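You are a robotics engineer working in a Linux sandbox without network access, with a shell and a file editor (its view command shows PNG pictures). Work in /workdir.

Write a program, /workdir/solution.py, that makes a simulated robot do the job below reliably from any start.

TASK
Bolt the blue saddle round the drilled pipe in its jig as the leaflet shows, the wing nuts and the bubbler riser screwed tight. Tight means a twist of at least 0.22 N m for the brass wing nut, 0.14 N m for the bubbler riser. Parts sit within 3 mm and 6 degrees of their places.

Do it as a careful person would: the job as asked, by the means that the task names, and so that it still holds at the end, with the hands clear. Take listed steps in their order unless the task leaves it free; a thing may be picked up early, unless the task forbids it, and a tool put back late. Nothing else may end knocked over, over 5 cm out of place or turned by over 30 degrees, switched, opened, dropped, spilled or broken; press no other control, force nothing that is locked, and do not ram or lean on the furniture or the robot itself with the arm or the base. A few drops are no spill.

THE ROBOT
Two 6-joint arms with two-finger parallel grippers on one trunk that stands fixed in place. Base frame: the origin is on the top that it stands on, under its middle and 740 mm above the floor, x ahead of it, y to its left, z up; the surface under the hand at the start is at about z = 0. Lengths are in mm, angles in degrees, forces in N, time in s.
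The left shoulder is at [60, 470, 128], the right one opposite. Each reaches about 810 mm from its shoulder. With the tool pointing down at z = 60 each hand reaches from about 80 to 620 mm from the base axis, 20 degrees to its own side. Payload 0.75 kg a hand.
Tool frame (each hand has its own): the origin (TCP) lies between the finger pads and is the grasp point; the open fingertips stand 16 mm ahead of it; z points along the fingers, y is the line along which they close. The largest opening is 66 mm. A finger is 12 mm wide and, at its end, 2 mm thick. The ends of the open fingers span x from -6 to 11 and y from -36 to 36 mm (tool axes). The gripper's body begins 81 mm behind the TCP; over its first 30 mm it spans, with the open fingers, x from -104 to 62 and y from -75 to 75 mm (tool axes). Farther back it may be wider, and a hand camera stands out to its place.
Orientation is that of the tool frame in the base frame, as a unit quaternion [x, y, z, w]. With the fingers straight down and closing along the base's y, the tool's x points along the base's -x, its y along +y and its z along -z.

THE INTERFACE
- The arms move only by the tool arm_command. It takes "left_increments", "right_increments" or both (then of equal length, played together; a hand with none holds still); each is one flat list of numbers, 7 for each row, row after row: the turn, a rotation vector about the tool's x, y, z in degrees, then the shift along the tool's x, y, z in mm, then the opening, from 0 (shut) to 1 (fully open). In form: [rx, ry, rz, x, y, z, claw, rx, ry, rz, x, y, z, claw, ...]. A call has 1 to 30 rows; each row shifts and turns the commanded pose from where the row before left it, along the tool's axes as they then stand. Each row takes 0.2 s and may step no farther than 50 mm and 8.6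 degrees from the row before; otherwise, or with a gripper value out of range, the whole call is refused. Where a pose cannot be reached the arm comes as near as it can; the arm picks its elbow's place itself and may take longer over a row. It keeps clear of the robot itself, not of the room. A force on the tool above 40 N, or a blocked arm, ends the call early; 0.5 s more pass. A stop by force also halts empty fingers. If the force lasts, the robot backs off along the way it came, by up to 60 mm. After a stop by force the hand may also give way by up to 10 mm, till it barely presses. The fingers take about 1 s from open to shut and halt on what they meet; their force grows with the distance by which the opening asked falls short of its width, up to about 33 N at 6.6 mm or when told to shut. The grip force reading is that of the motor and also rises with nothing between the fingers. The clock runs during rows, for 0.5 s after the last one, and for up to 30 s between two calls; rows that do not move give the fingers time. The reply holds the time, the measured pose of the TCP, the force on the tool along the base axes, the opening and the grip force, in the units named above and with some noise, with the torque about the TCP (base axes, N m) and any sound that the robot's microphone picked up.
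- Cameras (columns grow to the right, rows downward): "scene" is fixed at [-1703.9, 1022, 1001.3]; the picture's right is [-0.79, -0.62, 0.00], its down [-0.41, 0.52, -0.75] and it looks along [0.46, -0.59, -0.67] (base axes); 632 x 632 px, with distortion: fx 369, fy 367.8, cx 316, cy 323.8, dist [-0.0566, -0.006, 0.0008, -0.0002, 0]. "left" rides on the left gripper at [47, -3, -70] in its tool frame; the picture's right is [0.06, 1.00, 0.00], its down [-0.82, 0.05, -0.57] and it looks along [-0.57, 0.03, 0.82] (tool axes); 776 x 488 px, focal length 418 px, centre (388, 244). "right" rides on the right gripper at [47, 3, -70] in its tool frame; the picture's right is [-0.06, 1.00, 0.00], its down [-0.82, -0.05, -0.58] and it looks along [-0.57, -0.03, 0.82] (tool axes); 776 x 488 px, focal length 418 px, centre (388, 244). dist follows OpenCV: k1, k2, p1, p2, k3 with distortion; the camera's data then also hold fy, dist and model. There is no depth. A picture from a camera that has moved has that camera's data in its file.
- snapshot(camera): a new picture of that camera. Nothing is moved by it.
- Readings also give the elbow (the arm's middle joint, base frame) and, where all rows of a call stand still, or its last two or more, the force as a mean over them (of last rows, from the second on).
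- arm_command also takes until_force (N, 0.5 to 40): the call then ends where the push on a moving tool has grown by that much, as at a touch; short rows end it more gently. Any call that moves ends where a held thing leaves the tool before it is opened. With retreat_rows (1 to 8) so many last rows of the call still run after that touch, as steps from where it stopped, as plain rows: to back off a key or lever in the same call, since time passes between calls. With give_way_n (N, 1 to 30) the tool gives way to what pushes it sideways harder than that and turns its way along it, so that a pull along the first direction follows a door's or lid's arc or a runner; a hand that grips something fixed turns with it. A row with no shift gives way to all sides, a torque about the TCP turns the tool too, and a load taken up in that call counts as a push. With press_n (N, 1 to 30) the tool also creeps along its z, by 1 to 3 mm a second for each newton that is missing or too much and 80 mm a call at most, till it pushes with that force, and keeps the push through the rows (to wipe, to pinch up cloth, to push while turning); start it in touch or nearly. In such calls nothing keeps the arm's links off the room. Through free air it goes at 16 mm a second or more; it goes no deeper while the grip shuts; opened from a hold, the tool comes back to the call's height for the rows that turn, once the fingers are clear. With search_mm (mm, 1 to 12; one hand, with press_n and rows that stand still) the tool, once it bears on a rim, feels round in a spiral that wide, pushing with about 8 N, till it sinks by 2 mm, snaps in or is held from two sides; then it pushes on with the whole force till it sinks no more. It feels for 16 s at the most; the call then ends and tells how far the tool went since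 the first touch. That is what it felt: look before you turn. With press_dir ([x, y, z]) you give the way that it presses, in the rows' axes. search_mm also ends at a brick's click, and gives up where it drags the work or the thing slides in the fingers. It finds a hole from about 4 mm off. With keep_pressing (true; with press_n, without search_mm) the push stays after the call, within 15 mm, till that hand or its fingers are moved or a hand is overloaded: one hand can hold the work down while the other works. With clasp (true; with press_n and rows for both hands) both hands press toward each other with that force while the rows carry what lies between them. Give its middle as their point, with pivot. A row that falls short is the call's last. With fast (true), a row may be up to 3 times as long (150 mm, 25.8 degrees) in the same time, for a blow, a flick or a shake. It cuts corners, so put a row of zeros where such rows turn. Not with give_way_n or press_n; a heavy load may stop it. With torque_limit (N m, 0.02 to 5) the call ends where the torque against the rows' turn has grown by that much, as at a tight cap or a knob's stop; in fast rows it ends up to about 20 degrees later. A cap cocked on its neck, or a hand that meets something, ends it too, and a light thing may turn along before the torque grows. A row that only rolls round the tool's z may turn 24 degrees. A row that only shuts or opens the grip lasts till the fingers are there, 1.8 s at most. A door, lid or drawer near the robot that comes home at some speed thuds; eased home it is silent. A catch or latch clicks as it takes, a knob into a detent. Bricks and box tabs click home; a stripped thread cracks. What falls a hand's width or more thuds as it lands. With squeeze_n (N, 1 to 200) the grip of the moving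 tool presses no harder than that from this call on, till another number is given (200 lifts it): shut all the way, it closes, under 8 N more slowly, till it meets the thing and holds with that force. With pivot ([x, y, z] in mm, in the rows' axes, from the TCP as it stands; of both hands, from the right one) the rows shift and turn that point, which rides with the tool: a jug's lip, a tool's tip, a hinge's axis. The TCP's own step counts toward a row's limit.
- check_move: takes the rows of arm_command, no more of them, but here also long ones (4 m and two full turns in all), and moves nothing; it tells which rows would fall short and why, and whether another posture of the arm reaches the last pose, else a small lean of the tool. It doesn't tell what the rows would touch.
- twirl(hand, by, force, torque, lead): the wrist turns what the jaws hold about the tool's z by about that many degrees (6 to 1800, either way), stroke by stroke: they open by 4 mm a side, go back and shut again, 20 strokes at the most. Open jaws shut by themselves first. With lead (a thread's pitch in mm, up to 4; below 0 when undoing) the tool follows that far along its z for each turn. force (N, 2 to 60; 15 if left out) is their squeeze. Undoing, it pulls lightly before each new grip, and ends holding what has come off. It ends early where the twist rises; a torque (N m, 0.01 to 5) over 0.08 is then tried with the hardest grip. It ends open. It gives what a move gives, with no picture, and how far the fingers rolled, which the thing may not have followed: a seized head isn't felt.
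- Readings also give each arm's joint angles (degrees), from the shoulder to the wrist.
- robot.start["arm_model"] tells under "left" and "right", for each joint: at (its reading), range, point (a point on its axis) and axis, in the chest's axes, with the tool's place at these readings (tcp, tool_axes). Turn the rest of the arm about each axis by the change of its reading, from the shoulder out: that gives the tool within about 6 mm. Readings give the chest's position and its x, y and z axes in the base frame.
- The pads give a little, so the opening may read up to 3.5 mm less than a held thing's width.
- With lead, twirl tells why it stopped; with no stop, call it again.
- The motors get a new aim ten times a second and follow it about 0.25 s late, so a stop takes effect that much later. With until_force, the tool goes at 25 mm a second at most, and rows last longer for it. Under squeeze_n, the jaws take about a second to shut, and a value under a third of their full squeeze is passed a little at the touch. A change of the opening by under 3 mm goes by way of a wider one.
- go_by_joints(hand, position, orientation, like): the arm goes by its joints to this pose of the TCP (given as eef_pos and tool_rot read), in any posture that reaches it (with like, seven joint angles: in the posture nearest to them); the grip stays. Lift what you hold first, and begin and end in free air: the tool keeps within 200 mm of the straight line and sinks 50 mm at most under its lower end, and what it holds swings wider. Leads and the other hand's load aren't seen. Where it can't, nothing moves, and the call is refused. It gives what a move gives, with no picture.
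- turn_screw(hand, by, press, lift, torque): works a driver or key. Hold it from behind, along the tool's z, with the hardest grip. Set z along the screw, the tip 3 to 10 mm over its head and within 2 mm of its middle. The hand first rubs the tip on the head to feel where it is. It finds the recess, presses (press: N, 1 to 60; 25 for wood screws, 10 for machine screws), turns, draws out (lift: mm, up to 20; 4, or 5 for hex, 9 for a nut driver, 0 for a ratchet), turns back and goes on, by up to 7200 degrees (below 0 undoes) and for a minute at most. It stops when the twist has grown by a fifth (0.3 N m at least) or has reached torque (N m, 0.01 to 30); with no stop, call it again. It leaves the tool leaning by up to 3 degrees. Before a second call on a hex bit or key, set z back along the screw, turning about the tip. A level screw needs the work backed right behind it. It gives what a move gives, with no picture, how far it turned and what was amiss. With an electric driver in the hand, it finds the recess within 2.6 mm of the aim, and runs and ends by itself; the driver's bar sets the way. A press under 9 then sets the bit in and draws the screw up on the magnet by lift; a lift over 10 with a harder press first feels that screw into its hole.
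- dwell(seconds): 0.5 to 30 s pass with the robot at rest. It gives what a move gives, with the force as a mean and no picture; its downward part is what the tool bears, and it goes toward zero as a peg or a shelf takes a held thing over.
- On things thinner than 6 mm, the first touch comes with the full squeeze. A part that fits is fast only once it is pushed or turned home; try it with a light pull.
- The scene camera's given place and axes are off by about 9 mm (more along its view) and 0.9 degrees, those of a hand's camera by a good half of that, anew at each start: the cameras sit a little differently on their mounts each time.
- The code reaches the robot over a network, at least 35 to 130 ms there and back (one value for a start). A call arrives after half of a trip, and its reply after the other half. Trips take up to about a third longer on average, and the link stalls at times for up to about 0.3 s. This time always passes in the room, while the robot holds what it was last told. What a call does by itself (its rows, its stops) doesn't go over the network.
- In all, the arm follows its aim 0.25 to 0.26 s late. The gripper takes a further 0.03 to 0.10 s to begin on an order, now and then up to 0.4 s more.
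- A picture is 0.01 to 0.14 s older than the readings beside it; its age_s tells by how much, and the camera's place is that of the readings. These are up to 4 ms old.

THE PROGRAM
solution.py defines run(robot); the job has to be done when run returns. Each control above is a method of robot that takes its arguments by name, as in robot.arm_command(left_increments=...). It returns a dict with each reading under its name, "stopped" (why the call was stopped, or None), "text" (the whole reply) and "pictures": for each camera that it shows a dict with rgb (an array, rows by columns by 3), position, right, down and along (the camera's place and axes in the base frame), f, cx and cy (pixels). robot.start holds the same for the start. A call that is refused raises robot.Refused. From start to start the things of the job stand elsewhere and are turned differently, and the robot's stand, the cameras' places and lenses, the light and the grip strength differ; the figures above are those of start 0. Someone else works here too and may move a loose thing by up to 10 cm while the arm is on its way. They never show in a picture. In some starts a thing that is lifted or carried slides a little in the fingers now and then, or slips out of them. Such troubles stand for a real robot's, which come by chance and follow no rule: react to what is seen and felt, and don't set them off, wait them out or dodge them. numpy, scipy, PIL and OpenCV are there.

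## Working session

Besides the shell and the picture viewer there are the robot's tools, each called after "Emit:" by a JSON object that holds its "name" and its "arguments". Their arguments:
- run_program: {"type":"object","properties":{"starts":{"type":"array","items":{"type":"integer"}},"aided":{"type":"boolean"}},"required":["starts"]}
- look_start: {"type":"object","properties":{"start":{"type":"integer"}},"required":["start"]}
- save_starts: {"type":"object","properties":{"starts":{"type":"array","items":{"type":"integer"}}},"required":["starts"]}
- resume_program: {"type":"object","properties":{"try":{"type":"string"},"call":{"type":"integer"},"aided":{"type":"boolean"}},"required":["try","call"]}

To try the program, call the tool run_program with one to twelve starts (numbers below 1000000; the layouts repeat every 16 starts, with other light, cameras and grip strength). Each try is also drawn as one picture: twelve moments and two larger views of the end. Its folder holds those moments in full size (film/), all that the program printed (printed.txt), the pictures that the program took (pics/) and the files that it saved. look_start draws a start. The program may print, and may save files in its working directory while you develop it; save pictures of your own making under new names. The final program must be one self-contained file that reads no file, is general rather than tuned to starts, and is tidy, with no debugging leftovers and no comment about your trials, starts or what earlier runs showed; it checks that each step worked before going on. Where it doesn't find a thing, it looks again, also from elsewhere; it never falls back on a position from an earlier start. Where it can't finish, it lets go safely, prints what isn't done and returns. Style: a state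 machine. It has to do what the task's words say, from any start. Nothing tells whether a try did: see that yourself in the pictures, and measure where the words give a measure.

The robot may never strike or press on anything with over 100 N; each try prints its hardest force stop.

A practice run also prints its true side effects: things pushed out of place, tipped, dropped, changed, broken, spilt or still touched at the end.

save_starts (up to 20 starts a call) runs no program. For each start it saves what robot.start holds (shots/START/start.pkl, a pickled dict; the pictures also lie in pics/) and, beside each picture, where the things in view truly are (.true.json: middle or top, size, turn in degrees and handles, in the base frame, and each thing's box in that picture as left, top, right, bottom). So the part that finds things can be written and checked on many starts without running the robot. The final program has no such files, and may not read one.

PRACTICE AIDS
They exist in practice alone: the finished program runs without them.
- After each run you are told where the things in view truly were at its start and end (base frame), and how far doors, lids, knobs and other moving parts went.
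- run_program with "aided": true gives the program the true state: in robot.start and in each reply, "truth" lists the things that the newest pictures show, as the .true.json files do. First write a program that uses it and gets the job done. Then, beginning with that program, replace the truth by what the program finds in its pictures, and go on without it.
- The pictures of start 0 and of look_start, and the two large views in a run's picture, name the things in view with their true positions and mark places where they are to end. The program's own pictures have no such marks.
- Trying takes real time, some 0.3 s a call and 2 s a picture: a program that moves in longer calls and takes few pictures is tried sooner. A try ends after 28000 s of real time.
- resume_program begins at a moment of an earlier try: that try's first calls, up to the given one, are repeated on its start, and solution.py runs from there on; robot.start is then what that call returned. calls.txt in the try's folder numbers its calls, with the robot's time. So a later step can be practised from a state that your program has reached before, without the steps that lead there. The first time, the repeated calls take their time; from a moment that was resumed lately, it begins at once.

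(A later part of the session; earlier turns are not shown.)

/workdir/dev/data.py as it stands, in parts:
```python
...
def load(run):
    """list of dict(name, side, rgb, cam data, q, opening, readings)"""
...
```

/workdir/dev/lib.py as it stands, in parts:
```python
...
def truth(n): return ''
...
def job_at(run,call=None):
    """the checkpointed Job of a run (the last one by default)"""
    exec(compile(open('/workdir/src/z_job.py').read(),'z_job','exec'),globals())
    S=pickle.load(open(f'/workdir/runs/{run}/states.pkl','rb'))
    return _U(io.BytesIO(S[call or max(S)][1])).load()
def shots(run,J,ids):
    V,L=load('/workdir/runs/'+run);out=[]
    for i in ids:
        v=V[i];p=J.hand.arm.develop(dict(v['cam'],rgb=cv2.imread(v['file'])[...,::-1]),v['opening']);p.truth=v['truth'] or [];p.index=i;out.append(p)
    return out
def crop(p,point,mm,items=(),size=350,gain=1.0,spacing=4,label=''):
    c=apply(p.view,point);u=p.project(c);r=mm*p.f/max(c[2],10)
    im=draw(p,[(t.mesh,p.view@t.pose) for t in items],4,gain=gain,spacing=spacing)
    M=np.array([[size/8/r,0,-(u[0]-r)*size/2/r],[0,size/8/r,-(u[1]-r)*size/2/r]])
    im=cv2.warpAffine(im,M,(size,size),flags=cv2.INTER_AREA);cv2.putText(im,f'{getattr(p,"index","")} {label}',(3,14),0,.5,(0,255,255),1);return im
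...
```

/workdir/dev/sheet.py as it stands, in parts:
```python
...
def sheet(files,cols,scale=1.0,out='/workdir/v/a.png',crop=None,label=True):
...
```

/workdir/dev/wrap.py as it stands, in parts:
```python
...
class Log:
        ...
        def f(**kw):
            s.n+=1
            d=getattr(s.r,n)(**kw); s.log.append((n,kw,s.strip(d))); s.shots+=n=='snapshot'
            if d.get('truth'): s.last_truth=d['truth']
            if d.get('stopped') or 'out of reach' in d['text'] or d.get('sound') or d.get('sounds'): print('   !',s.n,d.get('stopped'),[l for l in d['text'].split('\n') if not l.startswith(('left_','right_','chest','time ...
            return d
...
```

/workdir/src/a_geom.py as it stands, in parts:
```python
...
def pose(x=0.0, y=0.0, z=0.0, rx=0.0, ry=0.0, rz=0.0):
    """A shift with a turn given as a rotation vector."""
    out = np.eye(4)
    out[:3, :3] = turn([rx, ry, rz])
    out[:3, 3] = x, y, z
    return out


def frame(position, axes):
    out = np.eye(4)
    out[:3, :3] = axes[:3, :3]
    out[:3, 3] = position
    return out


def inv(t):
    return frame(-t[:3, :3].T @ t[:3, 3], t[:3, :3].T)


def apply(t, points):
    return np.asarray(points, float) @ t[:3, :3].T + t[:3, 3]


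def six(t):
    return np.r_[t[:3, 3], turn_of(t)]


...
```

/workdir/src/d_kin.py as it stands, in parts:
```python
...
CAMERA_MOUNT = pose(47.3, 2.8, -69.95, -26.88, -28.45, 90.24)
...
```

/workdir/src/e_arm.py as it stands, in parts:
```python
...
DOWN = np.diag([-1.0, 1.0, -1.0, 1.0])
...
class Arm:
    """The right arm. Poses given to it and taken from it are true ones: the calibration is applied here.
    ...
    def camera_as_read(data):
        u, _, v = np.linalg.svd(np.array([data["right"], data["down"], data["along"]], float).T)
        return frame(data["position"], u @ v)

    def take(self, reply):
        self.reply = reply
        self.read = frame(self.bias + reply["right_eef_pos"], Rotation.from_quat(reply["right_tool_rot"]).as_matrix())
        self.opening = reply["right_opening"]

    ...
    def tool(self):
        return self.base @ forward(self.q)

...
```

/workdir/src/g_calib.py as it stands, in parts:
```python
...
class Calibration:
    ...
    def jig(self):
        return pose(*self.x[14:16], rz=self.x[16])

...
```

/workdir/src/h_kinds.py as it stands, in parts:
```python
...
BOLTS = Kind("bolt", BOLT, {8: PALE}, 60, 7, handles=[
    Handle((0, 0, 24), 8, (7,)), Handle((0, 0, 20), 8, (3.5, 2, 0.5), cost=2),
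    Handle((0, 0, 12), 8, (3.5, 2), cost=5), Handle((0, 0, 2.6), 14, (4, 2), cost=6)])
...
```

View /workdir/v/a.png

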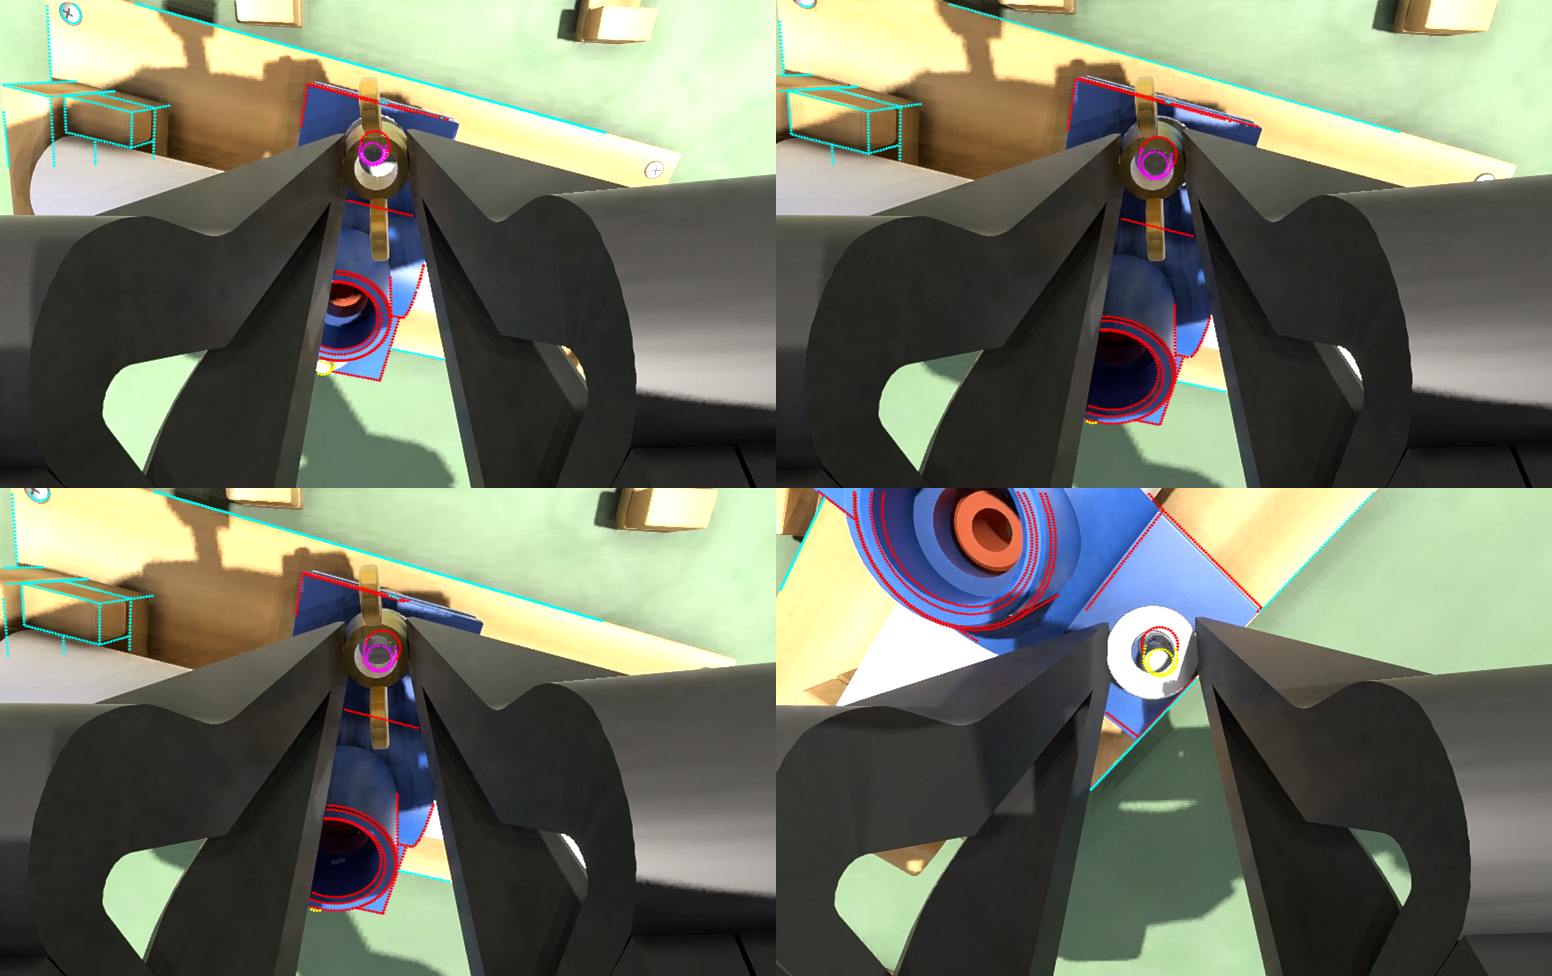

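```bash
cd /workdir/dev; cat > t108.py <<'E'
from lib import *
import lib,sys
run='033_start47'
J=job_at(run,598)
P=shots(run,J,[109,110,111,112,113,114])
F=pickle.load(open(f'/workdir/runs/{run}/fits.pkl','rb'))
ims=[]
b=[t for t in J.hand.things if t.seat is not None and t.kind is BOLTS][0:2]
b=max(b,key=lambda t:t.pose[0,3])
for p in P:
    n,t,m=max([(n,t,m) for n,vs,m,_ in F for j,t,_ in vs if j==p.index and 'nut' in n],key=lambda f:f[2])
    T=p.camera@t
    print(p.index,six(inv(J.hand.jig.pose)@T),six(inv(p.tool)@T),six(p.tool@DOWN), [ (o['name'],o['centre'],o.get('tilt_deg')) for o in p.truth if 'nut' in o['name'] or 'bolt' in o['name']])
    ims.append(crop(p,apply(b.pose,[0,0,31]),12,[b],450,gain=1.8,spacing=3))
sheet(ims,3,1)
print(P[0].truth[0])
E
python3 t108.py
```

```text
109 [  44.93   -0.79   93.98   -0.72   -1.51 -162.34] [ -0.58   0.22  17.98  -0.01 167.27  -0.05] [ 334.34 -185.38  111.68   17.2     1.45 -160.6 ] [('saddle bolt', [260.0, -190.0, 51.0], None), ('saddle bolt', [341.0, -190.0, 51.0], None), ('brass wing nut', [345.0, -191.0, 105.0], None)]
110 [  42.53    0.66   69.25   -0.76   -0.55 -161.95] [ -0.57   0.29  17.85   0.01 167.14  -0.48] [ 331.96 -184.21   86.81   17.23    2.9  -160.28] [('saddle bolt', [341.0, -190.0, 51.0], None), ('brass wing nut', [342.0, -189.0, 80.0], None)]
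111 [  43.14    1.05   70.9    -0.3     0.14 -161.46] [ -0.56   0.29  17.88   0.05 167.19  -0.5 ] [ 332.5  -184.01   88.47   17.55    3.67 -159.81] [('saddle bolt', [340.0, -190.0, 51.0], None), ('brass wing nut', [343.0, -189.0, 82.0], None)]
112 [  44.16    1.03   71.23    0.08   -0.04 -161.64] [ -0.49   0.3   17.84   0.08 167.42  -0.54] [ 333.44 -183.99   88.74   17.62    3.45 -159.99] [('saddle bolt', [340.0, -190.0, 51.0], None), ('brass wing nut', [344.0, -189.0, 82.0], None)]
113 [  45.46    1.61   72.42    0.08    0.38 -162.03] [ -0.5    0.29  17.8    0.01 167.35  -0.53] [ 334.73 -183.46   89.89   17.76    3.82 -160.35] [('saddle bolt', [340.0, -190.0, 51.0], None), ('brass wing nut', [345.0, -188.0, 83.0], None)]
114 [  44.11    0.61   72.44    0.13   -0.1  -161.42] [ -0.46   0.29  17.81  -0.   167.41  -0.49] [ 333.36 -184.41   89.92   17.66    3.38 -159.71] [('saddle bolt', [341.0, -190.0, 51.0], None), ('brass wing nut', [344.0, -189.0, 83.0], None)]
{'name': 'lower saddle half', 'centre': [301.0, -190.0, 36.0], 'size': [48.0, 106.0, 20.0], 'yaw': 90.0, 'tilt': 0, 'foot_top_z': [26.0, 46.0]}
```

View /workdir/v/a.png

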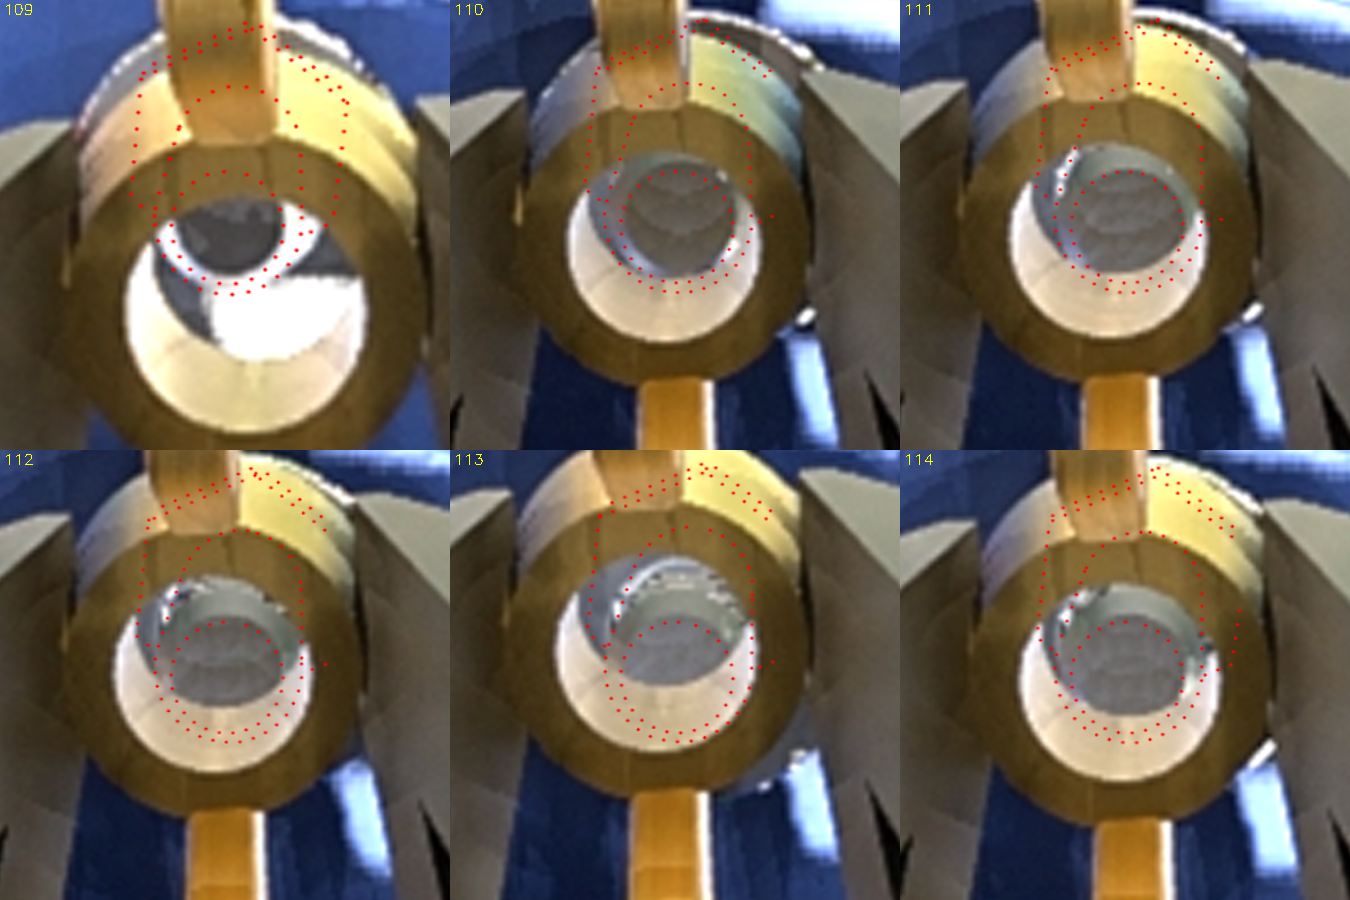

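```bash
cd /workdir/dev; cat > t109.py <<'E'
from lib import *
import lib,sys
run='033_start47'
J=job_at(run,598);A=J.hand.arm
V,L=load('/workdir/runs/'+run)
hold=pose(-0.57,0.29,17.85,0,167.2,-0.5)
for i in range(508,560):
    n,kw,r=L[i]
    if n=='snapshot': print(i,'snap');continue
    if 'right_eef_pos' not in r: continue
    A.take(r)
    m=apply(inv(J.hand.jig.pose)@A.tool@hold,[0,0,11.3])
    tr=[(o['centre'],o['tilt'],o['foot_top_z']) for o in r.get('truth') or [] if ('nut' in o['name'] or 'bolt' in o['name']) and o['centre'][0]>320]
    print(i,len(kw.get('right_increments',[]))//7,m,A.q,r['right_wrist_force'],tr)
E
python3 t109.py | cut -c1-220
```

```text
508 snap
509 3 [38.71  0.2  80.72] [  50.09    5.19  112.44   -8.35   51.6  -144.18] [0.6, 0.2, 1.6] [([341.0, -190.0, 51.0], 0, [35.0, 66.0]), ([342.0, -189.0, 81.0], 1, [69.0, 93.0])]
510 snap
511 1 [38.84  1.14 79.64] [  50.05    5.32  112.51   -8.12   51.22 -144.65] [2.5, 3.0, -1.0] [([341.0, -190.0, 51.0], 0, [35.0, 66.0]), ([343.0, -188.0, 80.0], 1, [68.0, 92.0])]
512 2 [39.75  0.81 78.43] [  49.96    5.53  112.49   -8.23   51.1  -144.66] [-2.4, -2.6, -0.4] [([341.0, -190.0, 51.0], 0, [35.0, 66.0]), ([343.0, -188.0, 79.0], 1, [67.0, 91.0])]
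513 2 [40.97  0.71 78.83] [  49.81    5.54  112.42   -8.22   50.99 -144.59] [1.2, 2.4, -1.0] [([341.0, -190.0, 51.0], 0, [35.0, 66.0]), ([345.0, -188.0, 79.0], 1, [68.0, 91.0])]
514 2 [40.37  1.13 80.13] [  49.89    5.37  112.36   -8.13   51.16 -144.36] [1.5, 3.7, -0.7] [([341.0, -190.0, 51.0], 0, [35.0, 66.0]), ([344.0, -188.0, 80.0], 1, [69.0, 92.0])]
515 2 [40.25  0.75 79.64] [  49.81    5.39  112.42   -8.     51.14 -144.61] [0.9, 1.9, 0.4] [([341.0, -190.0, 51.0], 0, [35.0, 66.0]), ([344.0, -188.0, 80.0], 1, [68.0, 92.0])]
516 2 [39.81  0.03 79.53] [  49.85    5.39  112.42   -8.11   51.39 -144.54] [-3.1, -1.8, -0.5] [([341.0, -190.0, 51.0], 0, [35.0, 66.0]), ([344.0, -189.0, 80.0], 1, [68.0, 91.0])]
517 2 [40.32  0.42 79.23] [  49.83    5.53  112.31   -8.11   51.37 -144.55] [-2.2, -2.3, -0.9] [([341.0, -190.0, 51.0], 0, [35.0, 66.0]), ([344.0, -189.0, 80.0], 1, [68.0, 91.0])]
518 4 [41.5   1.48 76.93] [  49.83    5.87  112.39   -8.27   50.7  -144.49] [-2.1, -1.6, 6.0] [([341.0, -190.0, 51.0], 2, [35.0, 66.0]), ([345.0, -188.0, 78.0], 1, [66.0, 89.0])]
519 3 [41.88  1.67 76.73] [  49.81    6.04  112.18   -8.25   50.9  -144.54] [-1.9, -2.3, 8.3] [([341.0, -190.0, 51.0], 2, [35.0, 66.0]), ([346.0, -187.0, 78.0], 1, [66.0, 89.0])]
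520 1 [39.62  0.31 81.75] [  49.81    5.05  112.42   -7.9    51.43 -145.2 ] [3.1, 3.2, -0.7] [([340.0, -190.0, 51.0], 0, [35.0, 66.0]), ([343.0, -189.0, 82.0], 1, [70.0, 94.0])]
521 snap
522 1 [39.52  0.11 81.95] [  49.8     5.    112.45   -7.89   51.46 -145.22] [2.1, 2.0, 0.2] [([340.0, -190.0, 51.0], 0, [35.0, 66.0]), ([343.0, -189.0, 82.0], 1, [70.0, 94.0])]
523 2 [41.09  0.32 79.43] [  49.78    5.39  112.51   -8.28   50.94 -144.82] [-1.7, -2.4, -0.3] [([340.0, -190.0, 51.0], 0, [35.0, 66.0]), ([345.0, -189.0, 80.0], 1, [68.0, 92.0])]
524 2 [40.28  0.63 78.84] [  49.83    5.41  112.6    -8.13   50.87 -144.6 ] [1.6, 1.5, -0.4] [([340.0, -190.0, 51.0], 0, [35.0, 66.0]), ([344.0, -188.0, 79.0], 1, [67.0, 91.0])]
525 2 [40.11 -0.88 78.63] [  49.75    5.42  112.57   -8.19   51.26 -144.8 ] [1.3, 2.1, -1.6] [([340.0, -190.0, 51.0], 0, [35.0, 66.0]), ([344.0, -190.0, 79.0], 1, [67.0, 91.0])]
526 2 [40.48  0.23 78.84] [  49.77    5.38  112.64   -8.11   50.85 -144.67] [0.3, -0.2, -1.4] [([340.0, -190.0, 51.0], 0, [35.0, 66.0]), ([344.0, -189.0, 79.0], 1, [68.0, 91.0])]
527 3 [40.34 -0.18 77.23] [  49.75    5.62  112.61   -8.12   50.95 -144.79] [-1.3, -0.5, 4.4] [([340.0, -190.0, 51.0], 0, [35.0, 66.0]), ([344.0, -189.0, 78.0], 1, [66.0, 89.0])]
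528 3 [40.86  0.29 77.03] [  49.78    5.72  112.55   -8.24   50.84 -144.68] [-2.8, -1.6, 8.6] [([341.0, -190.0, 51.0], 1, [35.0, 66.0]), ([345.0, -189.0, 77.0], 1, [66.0, 89.0])]
529 1 [40.21 -0.04 81.63] [  49.8     5.18  112.26   -8.1    51.64 -144.97] [-0.7, 0.1, -2.3] [([340.0, -190.0, 51.0], 0, [35.0, 66.0]), ([344.0, -189.0, 82.0], 1, [70.0, 94.0])]
530 snap
531 1 [40.9   1.09 82.44] [  49.78    5.03  112.37   -8.02   51.11 -144.91] [1.4, 0.4, -0.4] [([340.0, -190.0, 51.0], 0, [35.0, 66.0]), ([345.0, -188.0, 83.0], 1, [71.0, 95.0])]
532 2 [40.34  1.28 79.56] [  49.76    5.48  112.31   -7.78   51.15 -144.79] [-2.1, -0.6, 0.1] [([340.0, -190.0, 51.0], 0, [35.0, 66.0]), ([344.0, -188.0, 80.0], 1, [68.0, 92.0])]
533 2 [41.58  0.86 79.64] [  49.65    5.47  112.35   -7.97   50.95 -144.78] [-0.3, -0.8, -0.5] [([340.0, -190.0, 51.0], 0, [35.0, 66.0]), ([345.0, -188.0, 80.0], 1, [68.0, 92.0])]
534 2 [40.37  0.56 78.45] [  49.73    5.44  112.62   -7.92   50.8  -144.7 ] [1.1, 1.1, 0.6] [([340.0, -190.0, 51.0], 0, [35.0, 66.0]), ([344.0, -188.0, 79.0], 1, [67.0, 90.0])]
535 2 [40.11  0.18 78.85] [  49.68    5.46  112.45   -7.77   51.19 -144.86] [-0.4, 0.4, -3.3] [([340.0, -190.0, 51.0], 0, [35.0, 66.0]), ([344.0, -189.0, 79.0], 1, [67.0, 91.0])]
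536 2 [41.38  0.04 79.14] [  49.64    5.43  112.51   -8.08   50.92 -144.71] [-1.8, -0.4, 0.4] [([340.0, -190.0, 51.0], 0, [35.0, 66.0]), ([345.0, -189.0, 80.0], 1, [68.0, 91.0])]
537 3 [42.14  0.19 77.23] [  49.59    5.89  112.25   -8.12   51.05 -144.48] [0.0, -1.5, 4.6] [([341.0, -190.0, 51.0], 0, [35.0, 66.0]), ([346.0, -189.0, 78.0], 1, [66.0, 89.0])]
538 3 [42.14  0.57 77.12] [  49.69    5.99  112.13   -8.25   51.17 -144.33] [-2.3, -2.8, 6.0] [([341.0, -190.0, 51.0], 0, [35.0, 66.0]), ([346.0, -188.0, 77.0], 1, [66.0, 89.0])]
539 1 [41.22  0.51 82.75] [  49.61    5.15  112.08   -7.78   51.61 -144.9 ] [2.3, 3.1, -1.0] [([340.0, -190.0, 51.0], 0, [35.0, 66.0]), ([345.0, -188.0, 83.0], 1, [71.0, 95.0])]
540 snap
541 1 [40.97  0.57 82.34] [  49.73    5.08  112.3    -8.03   51.31 -144.72] [2.3, 2.4, 0.8] [([340.0, -190.0, 51.0], 0, [35.0, 66.0]), ([345.0, -188.0, 83.0], 1, [71.0, 95.0])]
542 2 [40.38 -0.14 79.25] [  49.69    5.24  112.74   -7.98   50.79 -144.82] [0.0, 0.3, 1.5] [([340.0, -190.0, 51.0], 0, [35.0, 66.0]), ([344.0, -189.0, 80.0], 1, [68.0, 91.0])]
543 2 [39.24 -0.75 78.64] [  49.8     5.21  112.88   -8.1    50.93 -144.87] [0.0, -0.7, -0.4] [([340.0, -190.0, 51.0], 0, [35.0, 66.0]), ([343.0, -190.0, 79.0], 1, [67.0, 91.0])]
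544 2 [38.7  -0.43 78.95] [  49.83    5.25  112.71   -7.89   51.22 -144.89] [-1.1, -1.8, -1.5] [([340.0, -190.0, 51.0], 0, [35.0, 66.0]), ([342.0, -189.0, 79.0], 1, [68.0, 91.0])]
545 2 [39.96  0.04 78.14] [  49.8     5.43  112.7    -8.09   50.87 -145.01] [-2.1, -2.4, -0.7] [([340.0, -190.0, 51.0], 0, [35.0, 66.0]), ([344.0, -189.0, 79.0], 1, [67.0, 90.0])]
546 2 [39.41 -0.12 78.45] [  49.76    5.41  112.62   -7.85   51.14 -145.2 ] [1.8, 1.3, -1.5] [([340.0, -190.0, 51.0], 0, [35.0, 66.0]), ([343.0, -189.0, 79.0], 1, [67.0, 91.0])]
547 2 [40.07  0.76 79.44] [  49.85    5.33  112.57   -8.08   50.94 -144.99] [0.5, -0.1, -2.5] [([340.0, -190.0, 51.0], 0, [35.0, 66.0]), ([344.0, -188.0, 80.0], 1, [68.0, 91.0])]
548 2 [39.78  0.9  80.26] [  49.8     5.16  112.62   -7.85   50.9  -145.04] [2.0, 3.1, -1.4] [([340.0, -190.0, 51.0], 0, [35.0, 66.0]), ([343.0, -188.0, 81.0], 1, [69.0, 92.0])]
549 2 [39.58 -0.26 79.63] [  49.85    5.09  112.87   -8.21   50.81 -144.78] [1.1, 0.4, 0.8] [([340.0, -190.0, 51.0], 0, [35.0, 66.0]), ([344.0, -189.0, 80.0], 1, [68.0, 92.0])]
550 4 [39.41 -0.76 77.04] [  49.75    5.5   112.79   -8.01   50.96 -144.96] [0.0, -0.4, 4.9] [([340.0, -190.0, 51.0], 1, [35.0, 66.0]), ([343.0, -190.0, 78.0], 1, [66.0, 89.0])]
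551 2 [39.92 -0.26 76.84] [  49.74    5.64  112.65   -8.     50.96 -144.98] [-1.7, -3.2, 8.2] [([341.0, -190.0, 51.0], 0, [35.0, 66.0]), ([344.0, -189.0, 77.0], 1, [66.0, 89.0])]
552 1 [39.78 -0.53 82.92] [  49.84    4.99  112.24   -8.16   51.91 -145.19] [0.1, 1.3, -2.1] [([341.0, -190.0, 51.0], 0, [35.0, 66.0]), ([344.0, -189.0, 83.0], 1, [71.0, 95.0])]
553 snap
554 1 [40.57  0.68 83.43] [  49.85    4.93  112.29   -8.17   51.45 -145.14] [1.8, 2.2, 0.3] [([341.0, -190.0, 51.0], 0, [35.0, 66.0]), ([344.0, -188.0, 84.0], 1, [72.0, 96.0])]
555 2 [41.12  2.04 80.43] [  49.9     5.39  112.31   -8.18   50.9  -144.77] [-1.5, -2.0, -0.4] [([341.0, -190.0, 51.0], 0, [35.0, 66.0]), ([345.0, -187.0, 81.0], 1, [69.0, 93.0])]
556 2 [40.26  1.23 79.63] [  49.93    5.45  112.37   -8.19   51.14 -144.73] [0.9, 0.9, 1.0] [([341.0, -190.0, 51.0], 0, [35.0, 66.0]), ([344.0, -188.0, 80.0], 1, [68.0, 92.0])]
557 4 [40.66  0.91 77.43] [  49.85    5.72  112.45   -8.22   50.91 -144.88] [-1.0, -2.4, 4.7] [([341.0, -190.0, 51.0], 1, [35.0, 66.0]), ([344.0, -188.0, 78.0], 1, [66.0, 89.0])]
558 2 [40.86  1.08 77.22] [  49.9     5.83  112.35   -8.34   51.   -144.77] [-2.8, -3.3, 8.3] [([341.0, -190.0, 51.0], 1, [35.0, 66.0]), ([345.0, -188.0, 77.0], 0, [66.0, 89.0])]
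559 1 [39.88  0.26 81.83] [  49.87    5.25  112.11   -8.09   51.89 -145.05] [0.3, 0.1, -2.9] [([341.0, -190.0, 51.0], 0, [35.0, 66.0]), ([344.0, -189.0, 82.0], 1, [70.0, 94.0])]
```

```bash
cd /workdir/dev; cat > t110.py <<'E'
from lib import *
import lib,sys,glob
for run in sys.argv[1:]:
    V,L=load('/workdir/runs/'+run)
    rows=[];last=None;k=0
    for i,(n,kw,r) in enumerate(L):
        if n=='snapshot':
            d=r['pictures']['right'] if 'pictures' in r and 'right' in r['pictures'] else V[k]['cam']
            d=V[k]['cam'];k+=1
            t=Arm.camera_as_read(d)@inv(CAMERA_MOUNT)
            rr=r if 'right_eef_pos' in r else last
            b=t[:3,3]-rr['right_eef_pos'];rot=six(inv(frame([0,0,0],Rotation.from_quat(rr['right_tool_rot']).as_matrix()))@frame([0,0,0],t[:3,:3]))[3:]
            rows.append(np.r_[i,b,rot,t[:3,3],'right_eef_pos' in r])
        elif 'right_eef_pos' in r: last=r
    rows=np.array(rows);J=job_at(run)
    print(run,'bias',J.hand.arm.bias,'median',np.median(rows[:,1:7],0),'sd',rows[:,1:7].std(0))
    if len(sys.argv)==2: print(rows[::6])
E
python3 t110.py 033_start47; python3 t110.py 033_start44 033_start50 033_start51 033_start55 033_start61 033_start68 031_start45 031_start48 031_start52 031_start54 031_start56 031_start85 030_start35 030_start39 030_start43 030_start49 028_start34 028_start46 028_start57; cat data.py
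```

```text
033_start47 bias [-2.94 -0.23 -2.19] median [-1.36 -0.61 -2.21  0.06 -0.03  0.08] sd [1.44 1.42 0.43 0.06 0.07 0.05]
[[   4.     -2.79   -1.79   -1.63    0.01    0.03   -0.02  182.71 -326.59  328.97    0.  ]
 [  16.     -0.46   -1.78   -1.99   -0.02   -0.07    0.06  437.04 -405.78  309.21    0.  ]
 [  28.      0.09    2.12   -2.03    0.05   -0.06    0.11  305.89 -175.98  310.47    0.  ]
 [  46.     -0.52   -1.91   -2.76    0.1    -0.02    0.06  322.78 -242.91  157.44    0.  ]
 [  69.     -2.26   -1.58   -3.25    0.02   -0.02   -0.02  339.94 -187.28   75.35    0.  ]
 [ 102.     -2.11   -0.7    -3.01    0.15   -0.01    0.11  255.09 -187.2   102.49    0.  ]
 [ 138.     -3.12    0.2    -1.9     0.12    0.01    0.09  185.68  -54.9    44.8     0.  ]
 [ 163.     -0.67   -2.18   -2.29    0.09   -0.08    0.03  409.93 -197.88   50.91    0.  ]
 [ 190.     -0.84   -1.93   -2.38    0.07   -0.06    0.1   303.56 -130.93  119.52    0.  ]
 [ 219.     -2.31   -1.55   -2.92    0.07   -0.04    0.11  299.19 -189.35  123.28    0.  ]
 [ 247.     -0.93   -2.25   -2.25    0.04    0.05    0.12  167.27 -184.35   93.85    0.  ]
 [ 287.     -1.18   -2.2    -2.09   -0.01   -0.08    0.11  300.82 -188.6   114.11    0.  ]
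 [ 327.     -2.02    1.92   -2.88    0.09   -0.04    0.19  251.78   84.02   39.22    0.  ]
 [ 362.     -2.31    2.13   -1.7     0.11   -0.07    0.11  199.49   72.03   71.8     0.  ]
 [ 402.      0.4    -1.64   -1.25    0.16   -0.13    0.03  261.6  -186.04   83.85    0.  ]
 [ 441.      0.28    1.28   -1.33   -0.06    0.02    0.08  456.98 -497.42   74.97    0.  ]
 [ 459.     -3.21    0.18   -2.2     0.11   -0.05    0.15  443.19 -506.52   96.6     0.  ]
 [ 479.     -3.16   -0.65   -1.94    0.04   -0.06    0.14  262.94 -188.45  110.36    0.  ]
 [ 505.     -1.42   -2.51   -1.67   -0.07   -0.04    0.09  158.18 -356.21   47.53    0.  ]
 [ 553.      1.3     0.87   -1.45    0.11    0.01    0.07  339.7  -186.33   90.25    0.  ]
 [ 602.     -2.39   -1.79   -2.25    0.07   -0.04    0.03  259.21 -194.89  145.65    0.  ]
 [ 620.     -1.97   -1.94   -2.23    0.05   -0.      0.08  420.53 -521.54  117.87    0.  ]
 [ 643.      0.8     0.73   -2.65    0.11   -0.07    0.04  346.6  -186.87   87.25    0.  ]
 [ 707.      0.91    1.28   -1.9     0.05   -0.06    0.06  348.41 -185.72   88.      0.  ]
 [ 741.     -3.15    0.25   -2.25    0.08   -0.01    0.1   257.85 -511.55  205.75    0.  ]
 [ 769.     -2.47   -1.35   -2.22    0.05   -0.01    0.07  302.63 -513.65   69.18    0.  ]
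 [ 796.      0.76    0.64   -2.01    0.12   -0.08   -0.01  343.26 -187.96   89.09    0.  ]
 [ 856.     -3.26   -0.24   -2.08    0.1     0.05    0.06  301.24 -515.94   43.82    0.  ]
 [ 880.     -1.1     2.06   -2.25    0.07   -0.12    0.11  290.4  -475.74  205.95    0.  ]
 [ 908.     -3.08   -0.2    -2.33    0.09    0.05    0.14  301.42 -513.4    48.37    0.  ]
 [ 945.      0.89    1.31   -1.66   -0.      0.02    0.06  343.49 -187.59   88.74    0.  ]
 [ 985.      0.05   -2.09   -2.34    0.01    0.01    0.06  348.45 -191.59  164.36    0.  ]
 [1009.      0.93    1.46   -1.74    0.08    0.04    0.14  260.33 -187.04   88.66    0.  ]]
033_start44 bias [-0.97  0.32 -0.95] median [-0.86  0.42 -0.75  0.08 -0.05 -0.  ] sd [0.25 0.32 0.38 0.08 0.06 0.07]
033_start50 bias [-0.5  -0.78 -0.79] median [-0.46 -0.67 -0.63  0.   -0.09 -0.04] sd [0.25 0.22 0.27 0.11 0.1  0.07]
033_start51 bias [ 1.25  0.81 -0.56] median [ 0.87  0.71 -0.7   0.1  -0.05 -0.03] sd [0.21 0.23 0.35 0.09 0.09 0.06]
033_start55 bias [ 1.1  -0.75 -0.73] median [ 0.96 -0.83 -0.9   0.06 -0.04 -0.04] sd [0.22 0.26 0.38 0.07 0.06 0.07]
033_start61 bias [-0.4   0.64 -0.88] median [-0.48  0.75 -0.68  0.03  0.    0.07] sd [0.21 0.25 0.24 0.09 0.09 0.06]
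033_start68 bias [-1.18  0.27 -0.72] median [-1.1   0.28 -0.82  0.05 -0.03 -0.03] sd [0.2  0.24 0.26 0.07 0.06 0.06]
031_start45 bias [-0.07  1.32 -0.8 ] median [-0.01  1.26 -0.82  0.05 -0.05 -0.06] sd [0.22 0.26 0.31 0.05 0.06 0.07]
031_start48 bias [-0.49 -0.29 -0.32] median [-0.74 -0.39 -0.57  0.05 -0.04 -0.07] sd [0.25 0.28 0.33 0.08 0.08 0.06]
031_start52 bias [-0.82 -0.89 -0.85] median [-0.71 -0.79 -0.78  0.03 -0.06 -0.03] sd [0.24 0.21 0.29 0.07 0.08 0.07]
031_start54 bias [-0.82 -0.39 -0.85] median [-0.67 -0.34 -0.61  0.08 -0.06  0.08] sd [0.26 0.24 0.28 0.08 0.08 0.05]
031_start56 bias [ 0.33  0.95 -0.68] median [ 0.49  0.92 -0.83  0.05 -0.02 -0.1 ] sd [0.23 0.24 0.33 0.07 0.08 0.06]
031_start85 bias [ 0.85  0.37 -0.62] median [ 0.94  0.54 -0.72  0.07 -0.06  0.07] sd [0.24 0.26 0.28 0.06 0.07 0.06]
030_start35 bias [-0.01  1.03 -0.43] median [-0.19  1.02 -0.69  0.07 -0.05  0.04] sd [0.24 0.26 0.32 0.06 0.07 0.07]
030_start39 bias [ 0.32  0.78 -0.51] median [ 0.28  0.88 -0.61  0.12 -0.05 -0.02] sd [0.21 0.23 0.33 0.09 0.09 0.06]
030_start43 bias [-0.7  -0.41 -0.35] median [-0.72 -0.2  -0.58  0.07 -0.04  0.03] sd [0.3  0.31 0.31 0.07 0.08 0.07]
030_start49 bias [ 0.35  1.06 -0.49] median [-0.04  0.86 -0.63  0.1  -0.03 -0.04] sd [0.2  0.25 0.3  0.06 0.07 0.05]
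028_start34 bias [-0.09 -0.48 -0.58] median [-0.47 -0.55 -0.52  0.06 -0.06 -0.01] sd [0.23 0.21 0.32 0.06 0.07 0.06]
028_start46 bias [ 0.31 -0.72 -0.88] median [ 0.2  -0.73 -0.67  0.02 -0.09 -0.11] sd [0.27 0.25 0.34 0.11 0.09 0.07]
028_start57 bias [-0.54  0.48 -0.54] median [-0.63  0.56 -0.62  0.07 -0.02  0.02] sd [0.27 0.27 0.33 0.08 0.08 0.07]
import pickle,glob,cv2,numpy as np,json
def load(run):
    """list of dict(name, side, rgb, cam data, q, opening, readings)"""
    d=glob.glob(f'/workdir/runs/{run:03d}_*')[0] if isinstance(run,int) else run
    log=pickle.load(open(d+'/log.pkl','rb'))
    files=sorted(f for f in glob.glob(d+'/pics/*.png')+glob.glob(d+'/shots/*.png') if not f.split('/')[-1].startswith('000_'))
    out=[];last=log[0][2];k=0
    files=sorted(files,key=lambda f:int(f.split('/')[-1].split('_')[0]));ns=sum(n=='snapshot' for n,_,_ in log);files=files[len(files)-ns:]
    for n,kw,r in log[1:]:
        if n=='snapshot':
            side=kw['camera'];c=r['pictures'][side]
            out.append(dict(file=files[k],side=side,cam=c,read=last,truth=r.get('truth'),q=np.delete(last[side+'_joint angles'],2),opening=last[side+'_opening']));k+=1
        elif 'right_eef_pos' in r: last=r
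    return out,log
def camT(c):
    T=np.eye(4);T[:3,:3]=np.array([c['right'],c['down'],c['along']]).T
    u,_,v=np.linalg.svd(T[:3,:3]);T[:3,:3]=u@v;T[:3,3]=c['position'];return T
```

```bash
cd /workdir/dev; ls ../shots | tr '\n' ' '; cat > t111.py <<'E'
from lib import *
import lib,sys,glob
seen={}
for f in glob.glob('/workdir/shots/*/start.pkl'):
    seen[int(f.split('/')[-2])]=pickle.load(open(f,'rb'))
for f in glob.glob('/workdir/runs/*/log.pkl'):
    s=int(f.split('/')[-2].split('start')[1])
    if s not in seen:
        try: seen[s]=pickle.load(open(f,'rb'))[0][2]
        except Exception as e: pass
for s in sorted(seen):
    r=seen[s];o=[]
    try:
        for side in ('right','left'):
            d=r['pictures'][side];T=frame(r[side+'_eef_pos'],Rotation.from_quat(r[side+'_tool_rot']).as_matrix())
            M=inv(T)@Arm.camera_as_read(d);o.append(np.r_[M[:3,3],d['f']])
        d=r['pictures']['right'];T=frame(r['right_eef_pos'],Rotation.from_quat(r['right_tool_rot']).as_matrix())
        print(s,s%16,*o,six(inv(T)@Arm.camera_as_read(d)@inv(CAMERA_MOUNT)))
    except Exception as e: print(s,e)
print(r['pictures']['right'].keys(),r.keys());print(CAMERA_MOUNT)
E
python3 t111.py; cat ../src/d_kin.py
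```

```text
0 1 10 11 12 13 14 15 2 3 4 5 6 7 8 9 0 0 [ 46.05   2.12 -68.99 417.6 ] [ 46.92  -3.   -70.68 417.6 ] [-1.27 -0.59  0.95 -0.01 -0.01 -0.09]
1 1 [ 47.07   1.8  -69.17 417.6 ] [ 47.39  -2.92 -70.91 417.6 ] [-0.12 -1.18  0.85  0.13  0.09  0.03]
2 2 [ 47.31   4.11 -69.27 417.6 ] [ 47.09  -2.51 -71.1  417.6 ] [-0.18  1.37  0.56 -0.11 -0.16  0.1 ]
3 3 [ 47.41   2.09 -68.76 417.6 ] [ 47.2   -2.97 -70.87 417.6 ] [ 0.1  -0.62  1.18 -0.04 -0.   -0.05]
4 4 [ 48.01   3.44 -68.93 417.6 ] [ 48.3   -2.75 -70.25 417.6 ] [ 0.66  0.68  0.98 -0.   -0.04 -0.05]
5 5 [ 48.04   3.66 -68.68 417.6 ] [ 47.47  -2.71 -70.37 417.6 ] [ 0.73  0.75  1.25  0.05 -0.02  0.05]
6 6 [ 47.99   3.84 -68.87 417.6 ] [ 47.22  -2.84 -70.76 417.6 ] [ 0.52  0.78  0.95  0.16 -0.14  0.07]
7 7 [ 46.88   3.74 -69.58 417.6 ] [ 47.32  -2.69 -70.57 417.6 ] [-0.48  0.82  0.32  0.12 -0.05 -0.03]
8 8 [ 47.87   2.4  -69.26 417.6 ] [ 47.62  -3.06 -70.81 417.6 ] [ 0.5  -0.54  0.63  0.11 -0.06  0.01]
9 9 [ 46.48   3.25 -69.09 417.6 ] [ 47.14  -2.57 -70.88 417.6 ] [-0.88  0.45  0.81  0.04 -0.05 -0.05]
10 10 [ 45.99   3.04 -69.19 417.6 ] [ 47.22  -2.96 -70.58 417.6 ] [-1.47  0.    0.64  0.16 -0.13  0.05]
11 11 [ 46.9    4.05 -69.21 417.6 ] [ 47.12  -2.94 -70.67 417.6 ] [-0.42  1.16  0.73  0.06 -0.01  0.02]
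12 12 [ 47.97   1.92 -69.24 417.6 ] [ 47.82  -2.84 -70.55 417.6 ] [ 0.57 -1.01  0.63  0.1  -0.09  0.01]
13 13 [ 48.23   1.86 -69.15 417.6 ] [ 47.22  -2.8  -70.57 417.6 ] [ 0.9  -0.9   0.78 -0.01 -0.03 -0.03]
14 14 [ 46.86   1.58 -68.78 417.6 ] [ 47.09  -3.06 -70.71 417.6 ] [-0.41 -1.37  1.18  0.1   0.02  0.02]
15 15 [ 46.29   3.59 -67.99 417.6 ] [ 47.23  -2.36 -70.57 417.6 ] [-1.17  0.84  1.85 -0.02 -0.13 -0.02]
16 0 [ 45.61   3.8  -66.61 417.6 ] [ 47.13  -2.85 -70.67 417.6 ] [-1.84  1.06  3.24 -0.03 -0.12 -0.03]
18 2 [ 48.55   2.48 -69.05 417.6 ] [ 47.57  -3.15 -70.8  417.6 ] [ 1.17 -0.34  0.84  0.08 -0.06 -0.09]
20 4 [ 46.55   2.35 -69.38 417.6 ] [ 47.32  -2.65 -70.67 417.6 ] [-0.79 -0.49  0.54  0.09 -0.03 -0.08]
21 5 [ 46.14   3.03 -69.21 417.6 ] [ 47.08  -2.41 -70.7  417.6 ] [-1.2   0.1   0.71  0.1  -0.04  0.  ]
25 9 [ 47.16   2.29 -69.27 417.6 ] [ 47.42  -2.86 -70.37 417.6 ] [-0.16 -0.79  0.65  0.19 -0.02  0.07]
26 10 [ 46.39   2.14 -69.18 417.6 ] [ 47.18  -2.96 -70.87 417.6 ] [-0.92 -0.72  0.75  0.06 -0.01 -0.02]
28 12 [ 48.66   2.94 -69.05 417.6 ] [ 47.38  -3.14 -70.75 417.6 ] [ 1.19 -0.01  0.77  0.11 -0.15  0.02]
30 14 [ 46.3    3.59 -69.11 417.6 ] [ 47.07  -2.71 -70.51 417.6 ] [-1.04  0.55  0.81  0.12 -0.04  0.11]
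31 15 [ 46.83   1.8  -68.96 417.6 ] [ 47.18  -2.76 -70.57 417.6 ] [-0.39 -1.11  1.04  0.08  0.07  0.01]
32 0 [ 47.1    2.17 -69.59 417.6 ] [ 47.42  -3.15 -70.36 417.6 ] [-0.43 -0.77  0.2   0.14 -0.18 -0.03]
34 2 [ 47.51   2.44 -69.27 417.6 ] [ 47.28  -2.92 -70.51 417.6 ] [ 0.08 -0.48  0.59  0.09 -0.1   0.01]
35 3 [ 47.36   3.84 -69.49 417.6 ] [ 47.22  -2.8  -70.81 417.6 ] [ 0.    1.03  0.42 -0.04 -0.05  0.07]
36 4 [ 47.95   3.52 -69.16 417.6 ] [ 47.55  -2.75 -70.38 417.6 ] [ 0.44  0.55  0.64  0.16 -0.17 -0.04]
37 5 [ 46.86   1.65 -68.97 417.6 ] [ 46.98  -2.91 -70.91 417.6 ] [-0.49 -1.39  0.93  0.07 -0.05  0.19]
38 6 [ 46.51   3.07 -69.28 417.6 ] [ 47.32  -2.94 -70.56 417.6 ] [-0.89  0.14  0.59  0.05 -0.09  0.09]
39 7 [ 47.21   3.64 -69.28 417.6 ] [ 47.42  -2.59 -70.57 417.6 ] [-0.33  0.79  0.5   0.03 -0.2   0.01]
41 9 [ 46.79   3.61 -69.29 417.6 ] [ 47.23  -2.76 -70.68 417.6 ] [-0.62  0.74  0.58  0.11 -0.08 -0.07]
42 10 [ 46.89   3.94 -69.17 417.6 ] [ 47.12  -2.95 -70.68 417.6 ] [-0.44  1.01  0.75  0.07 -0.03  0.06]
43 11 [ 48.16   2.58 -69.46 417.6 ] [ 47.22  -2.9  -70.67 417.6 ] [ 0.69 -0.41  0.37  0.17 -0.13 -0.02]
44 12 [ 48.43   3.28 -68.86 417.6 ] [ 47.42  -2.64 -70.76 417.6 ] [ 0.95  0.33  0.96  0.08 -0.15  0.07]
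45 13 [ 47.46   4.16 -69.1  417.6 ] [ 47.33  -2.74 -70.86 417.6 ] [ 0.06  1.33  0.78  0.07 -0.08 -0.08]
46 14 [ 47.08   1.95 -69.   417.6 ] [ 47.18  -3.25 -70.81 417.6 ] [-0.33 -0.71  0.88 -0.07 -0.09 -0.06]
47 15 [ 50.2    2.66 -67.71 417.6 ] [ 47.24  -2.72 -70.66 417.6 ] [ 2.9  -0.23  2.24  0.05  0.    0.04]
48 0 [ 47.86   2.48 -69.57 417.6 ] [ 47.22  -3.05 -70.46 417.6 ] [ 0.48 -0.29  0.33  0.02 -0.06 -0.07]
49 1 [ 47.06   4.03 -69.38 417.6 ] [ 47.11  -2.74 -70.68 417.6 ] [-0.36  1.06  0.48  0.15 -0.1  -0.02]
50 2 [ 47.77   1.96 -69.17 417.6 ] [ 47.48  -2.96 -70.66 417.6 ] [ 0.49 -0.77  0.8  -0.05  0.02 -0.01]
51 3 [ 46.21   3.64 -69.3  417.6 ] [ 47.14  -2.87 -70.88 417.6 ] [-1.26  0.81  0.53  0.09 -0.14 -0.1 ]
52 4 [ 48.15   1.92 -69.05 417.6 ] [ 47.4   -3.15 -70.37 417.6 ] [ 0.81 -0.89  0.87 -0.02 -0.03  0.04]
53 5 [ 47.86   2.25 -69.47 417.6 ] [ 47.39  -3.03 -70.51 417.6 ] [ 0.56 -0.82  0.47  0.14 -0.01  0.12]
54 6 [ 48.28   2.52 -68.96 417.6 ] [ 47.51  -2.84 -70.26 417.6 ] [ 0.81 -0.38  0.87  0.03 -0.15  0.08]
55 7 [ 46.25   2.08 -69.19 417.6 ] [ 47.13  -2.9  -70.87 417.6 ] [-1.11 -0.75  0.71  0.08 -0.05 -0.08]
56 8 [ 46.95   3.77 -69.29 417.6 ] [ 47.32  -2.94 -70.76 417.6 ] [-0.34  0.96  0.67  0.06  0.01 -0.07]
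57 9 [ 47.86   3.49 -69.37 417.6 ] [ 47.48  -2.56 -70.36 417.6 ] [ 0.53  0.49  0.55  0.13 -0.03  0.05]
58 10 [ 46.59   2.24 -69.28 417.6 ] [ 47.52  -3.06 -70.57 417.6 ] [-0.72 -0.64  0.66  0.06 -0.02  0.01]
61 13 [ 47.66   3.74 -69.07 417.6 ] [ 46.92  -2.9  -70.78 417.6 ] [0.38 0.64 0.88 0.2  0.01 0.06]
68 4 [ 48.55   3.08 -69.16 417.6 ] [ 47.41  -2.84 -70.57 417.6 ] [ 1.17  0.27  0.74  0.02 -0.07 -0.03]
69 5 [ 47.99   2.91 -69.47 417.6 ] [ 47.48  -2.96 -70.6  417.6 ] [ 0.54 -0.03  0.38  0.06 -0.13  0.08]
85 5 [ 46.5    3.43 -69.29 417.6 ] [ 47.12  -2.86 -70.68 417.6 ] [-0.86  0.37  0.6   0.12 -0.06  0.14]
dict_keys(['position', 'right', 'down', 'along', 'f', 'cx', 'cy', 'age_s']) dict_keys(['stopped', 'text', 'time_s', 'left_eef_pos', 'left_tool_rot', 'left_wrist_force', 'left_wrist_torque', 'left_opening', 'left_finger_force', 'left_joint angles', 'left_elbow', 'right_eef_pos', 'right_tool_rot', 'right_wrist_force', 'right_wrist_torque', 'right_opening', 'right_finger_force', 'right_joint angles', 'right_elbow', 'chest position', 'chest axes', 'truth', 'pictures', 'arm_model'])
[[ -0.06  -0.82  -0.57  47.3 ]
 [  1.    -0.05  -0.03   2.8 ]
 [ -0.    -0.57   0.82 -69.95]
 [  0.     0.     0.     1.  ]]
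# ---------------------------------------------------------------- the right arm's kinematics

SHOULDER = np.array([60.0, -470.0, 128.0])
UPPER_ARM, FOREARM, HAND = np.array([60.0, 0.0, 300.0]), 300.0, 200.0
JOINT_LOW = np.array([-175.0, -104.0, 2.0, -175.0, -105.0, -175.0])
JOINT_HIGH = np.array([175.0, 70.0, 178.0, 175.0, 126.0, 175.0])
CAMERA_MOUNT = pose(47.3, 2.8, -69.95, -26.88, -28.45, 90.24)


def forward(q):
    return (pose(*SHOULDER, rz=q[0]) @ pose(ry=q[1]) @ pose(*UPPER_ARM, ry=q[2]) @ pose(z=FOREARM, rz=q[3])
            @ pose(ry=q[4]) @ pose(z=HAND, rz=q[5]))


def joints_for(tool):
    """Elbow-up joint angles for a tool pose; beyond its reach, those of the stretched arm."""
    wrist = tool[:3, 3] - HAND * tool[:3, 2] - SHOULDER
    upper, span = norm(UPPER_ARM), norm(wrist)
    swing = np.degrees(np.arctan2(wrist[1], wrist[0]))
    dip = np.degrees(np.arctan2(norm(wrist[:2]), wrist[2]))
    at_shoulder, at_wrist = (np.degrees(np.arccos(np.clip((a * a + span * span - b * b) / (2 * a * span), -1, 1)))
                             for a, b in ((upper, FOREARM), (FOREARM, upper)))
    lift = dip - at_shoulder - np.degrees(np.arctan2(UPPER_ARM[0], UPPER_ARM[2]))
    rest = (turn([0, 0, swing]) @ turn([0, dip + at_wrist, 0])).T @ tool[:3, :3]
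    return np.r_[swing, lift, dip + at_wrist - lift, np.degrees(
        [np.arctan2(rest[1, 2], rest[0, 2]), np.arccos(np.clip(rest[2, 2], -1, 1)), np.arctan2(rest[2, 1], -rest[2, 0])])]
```

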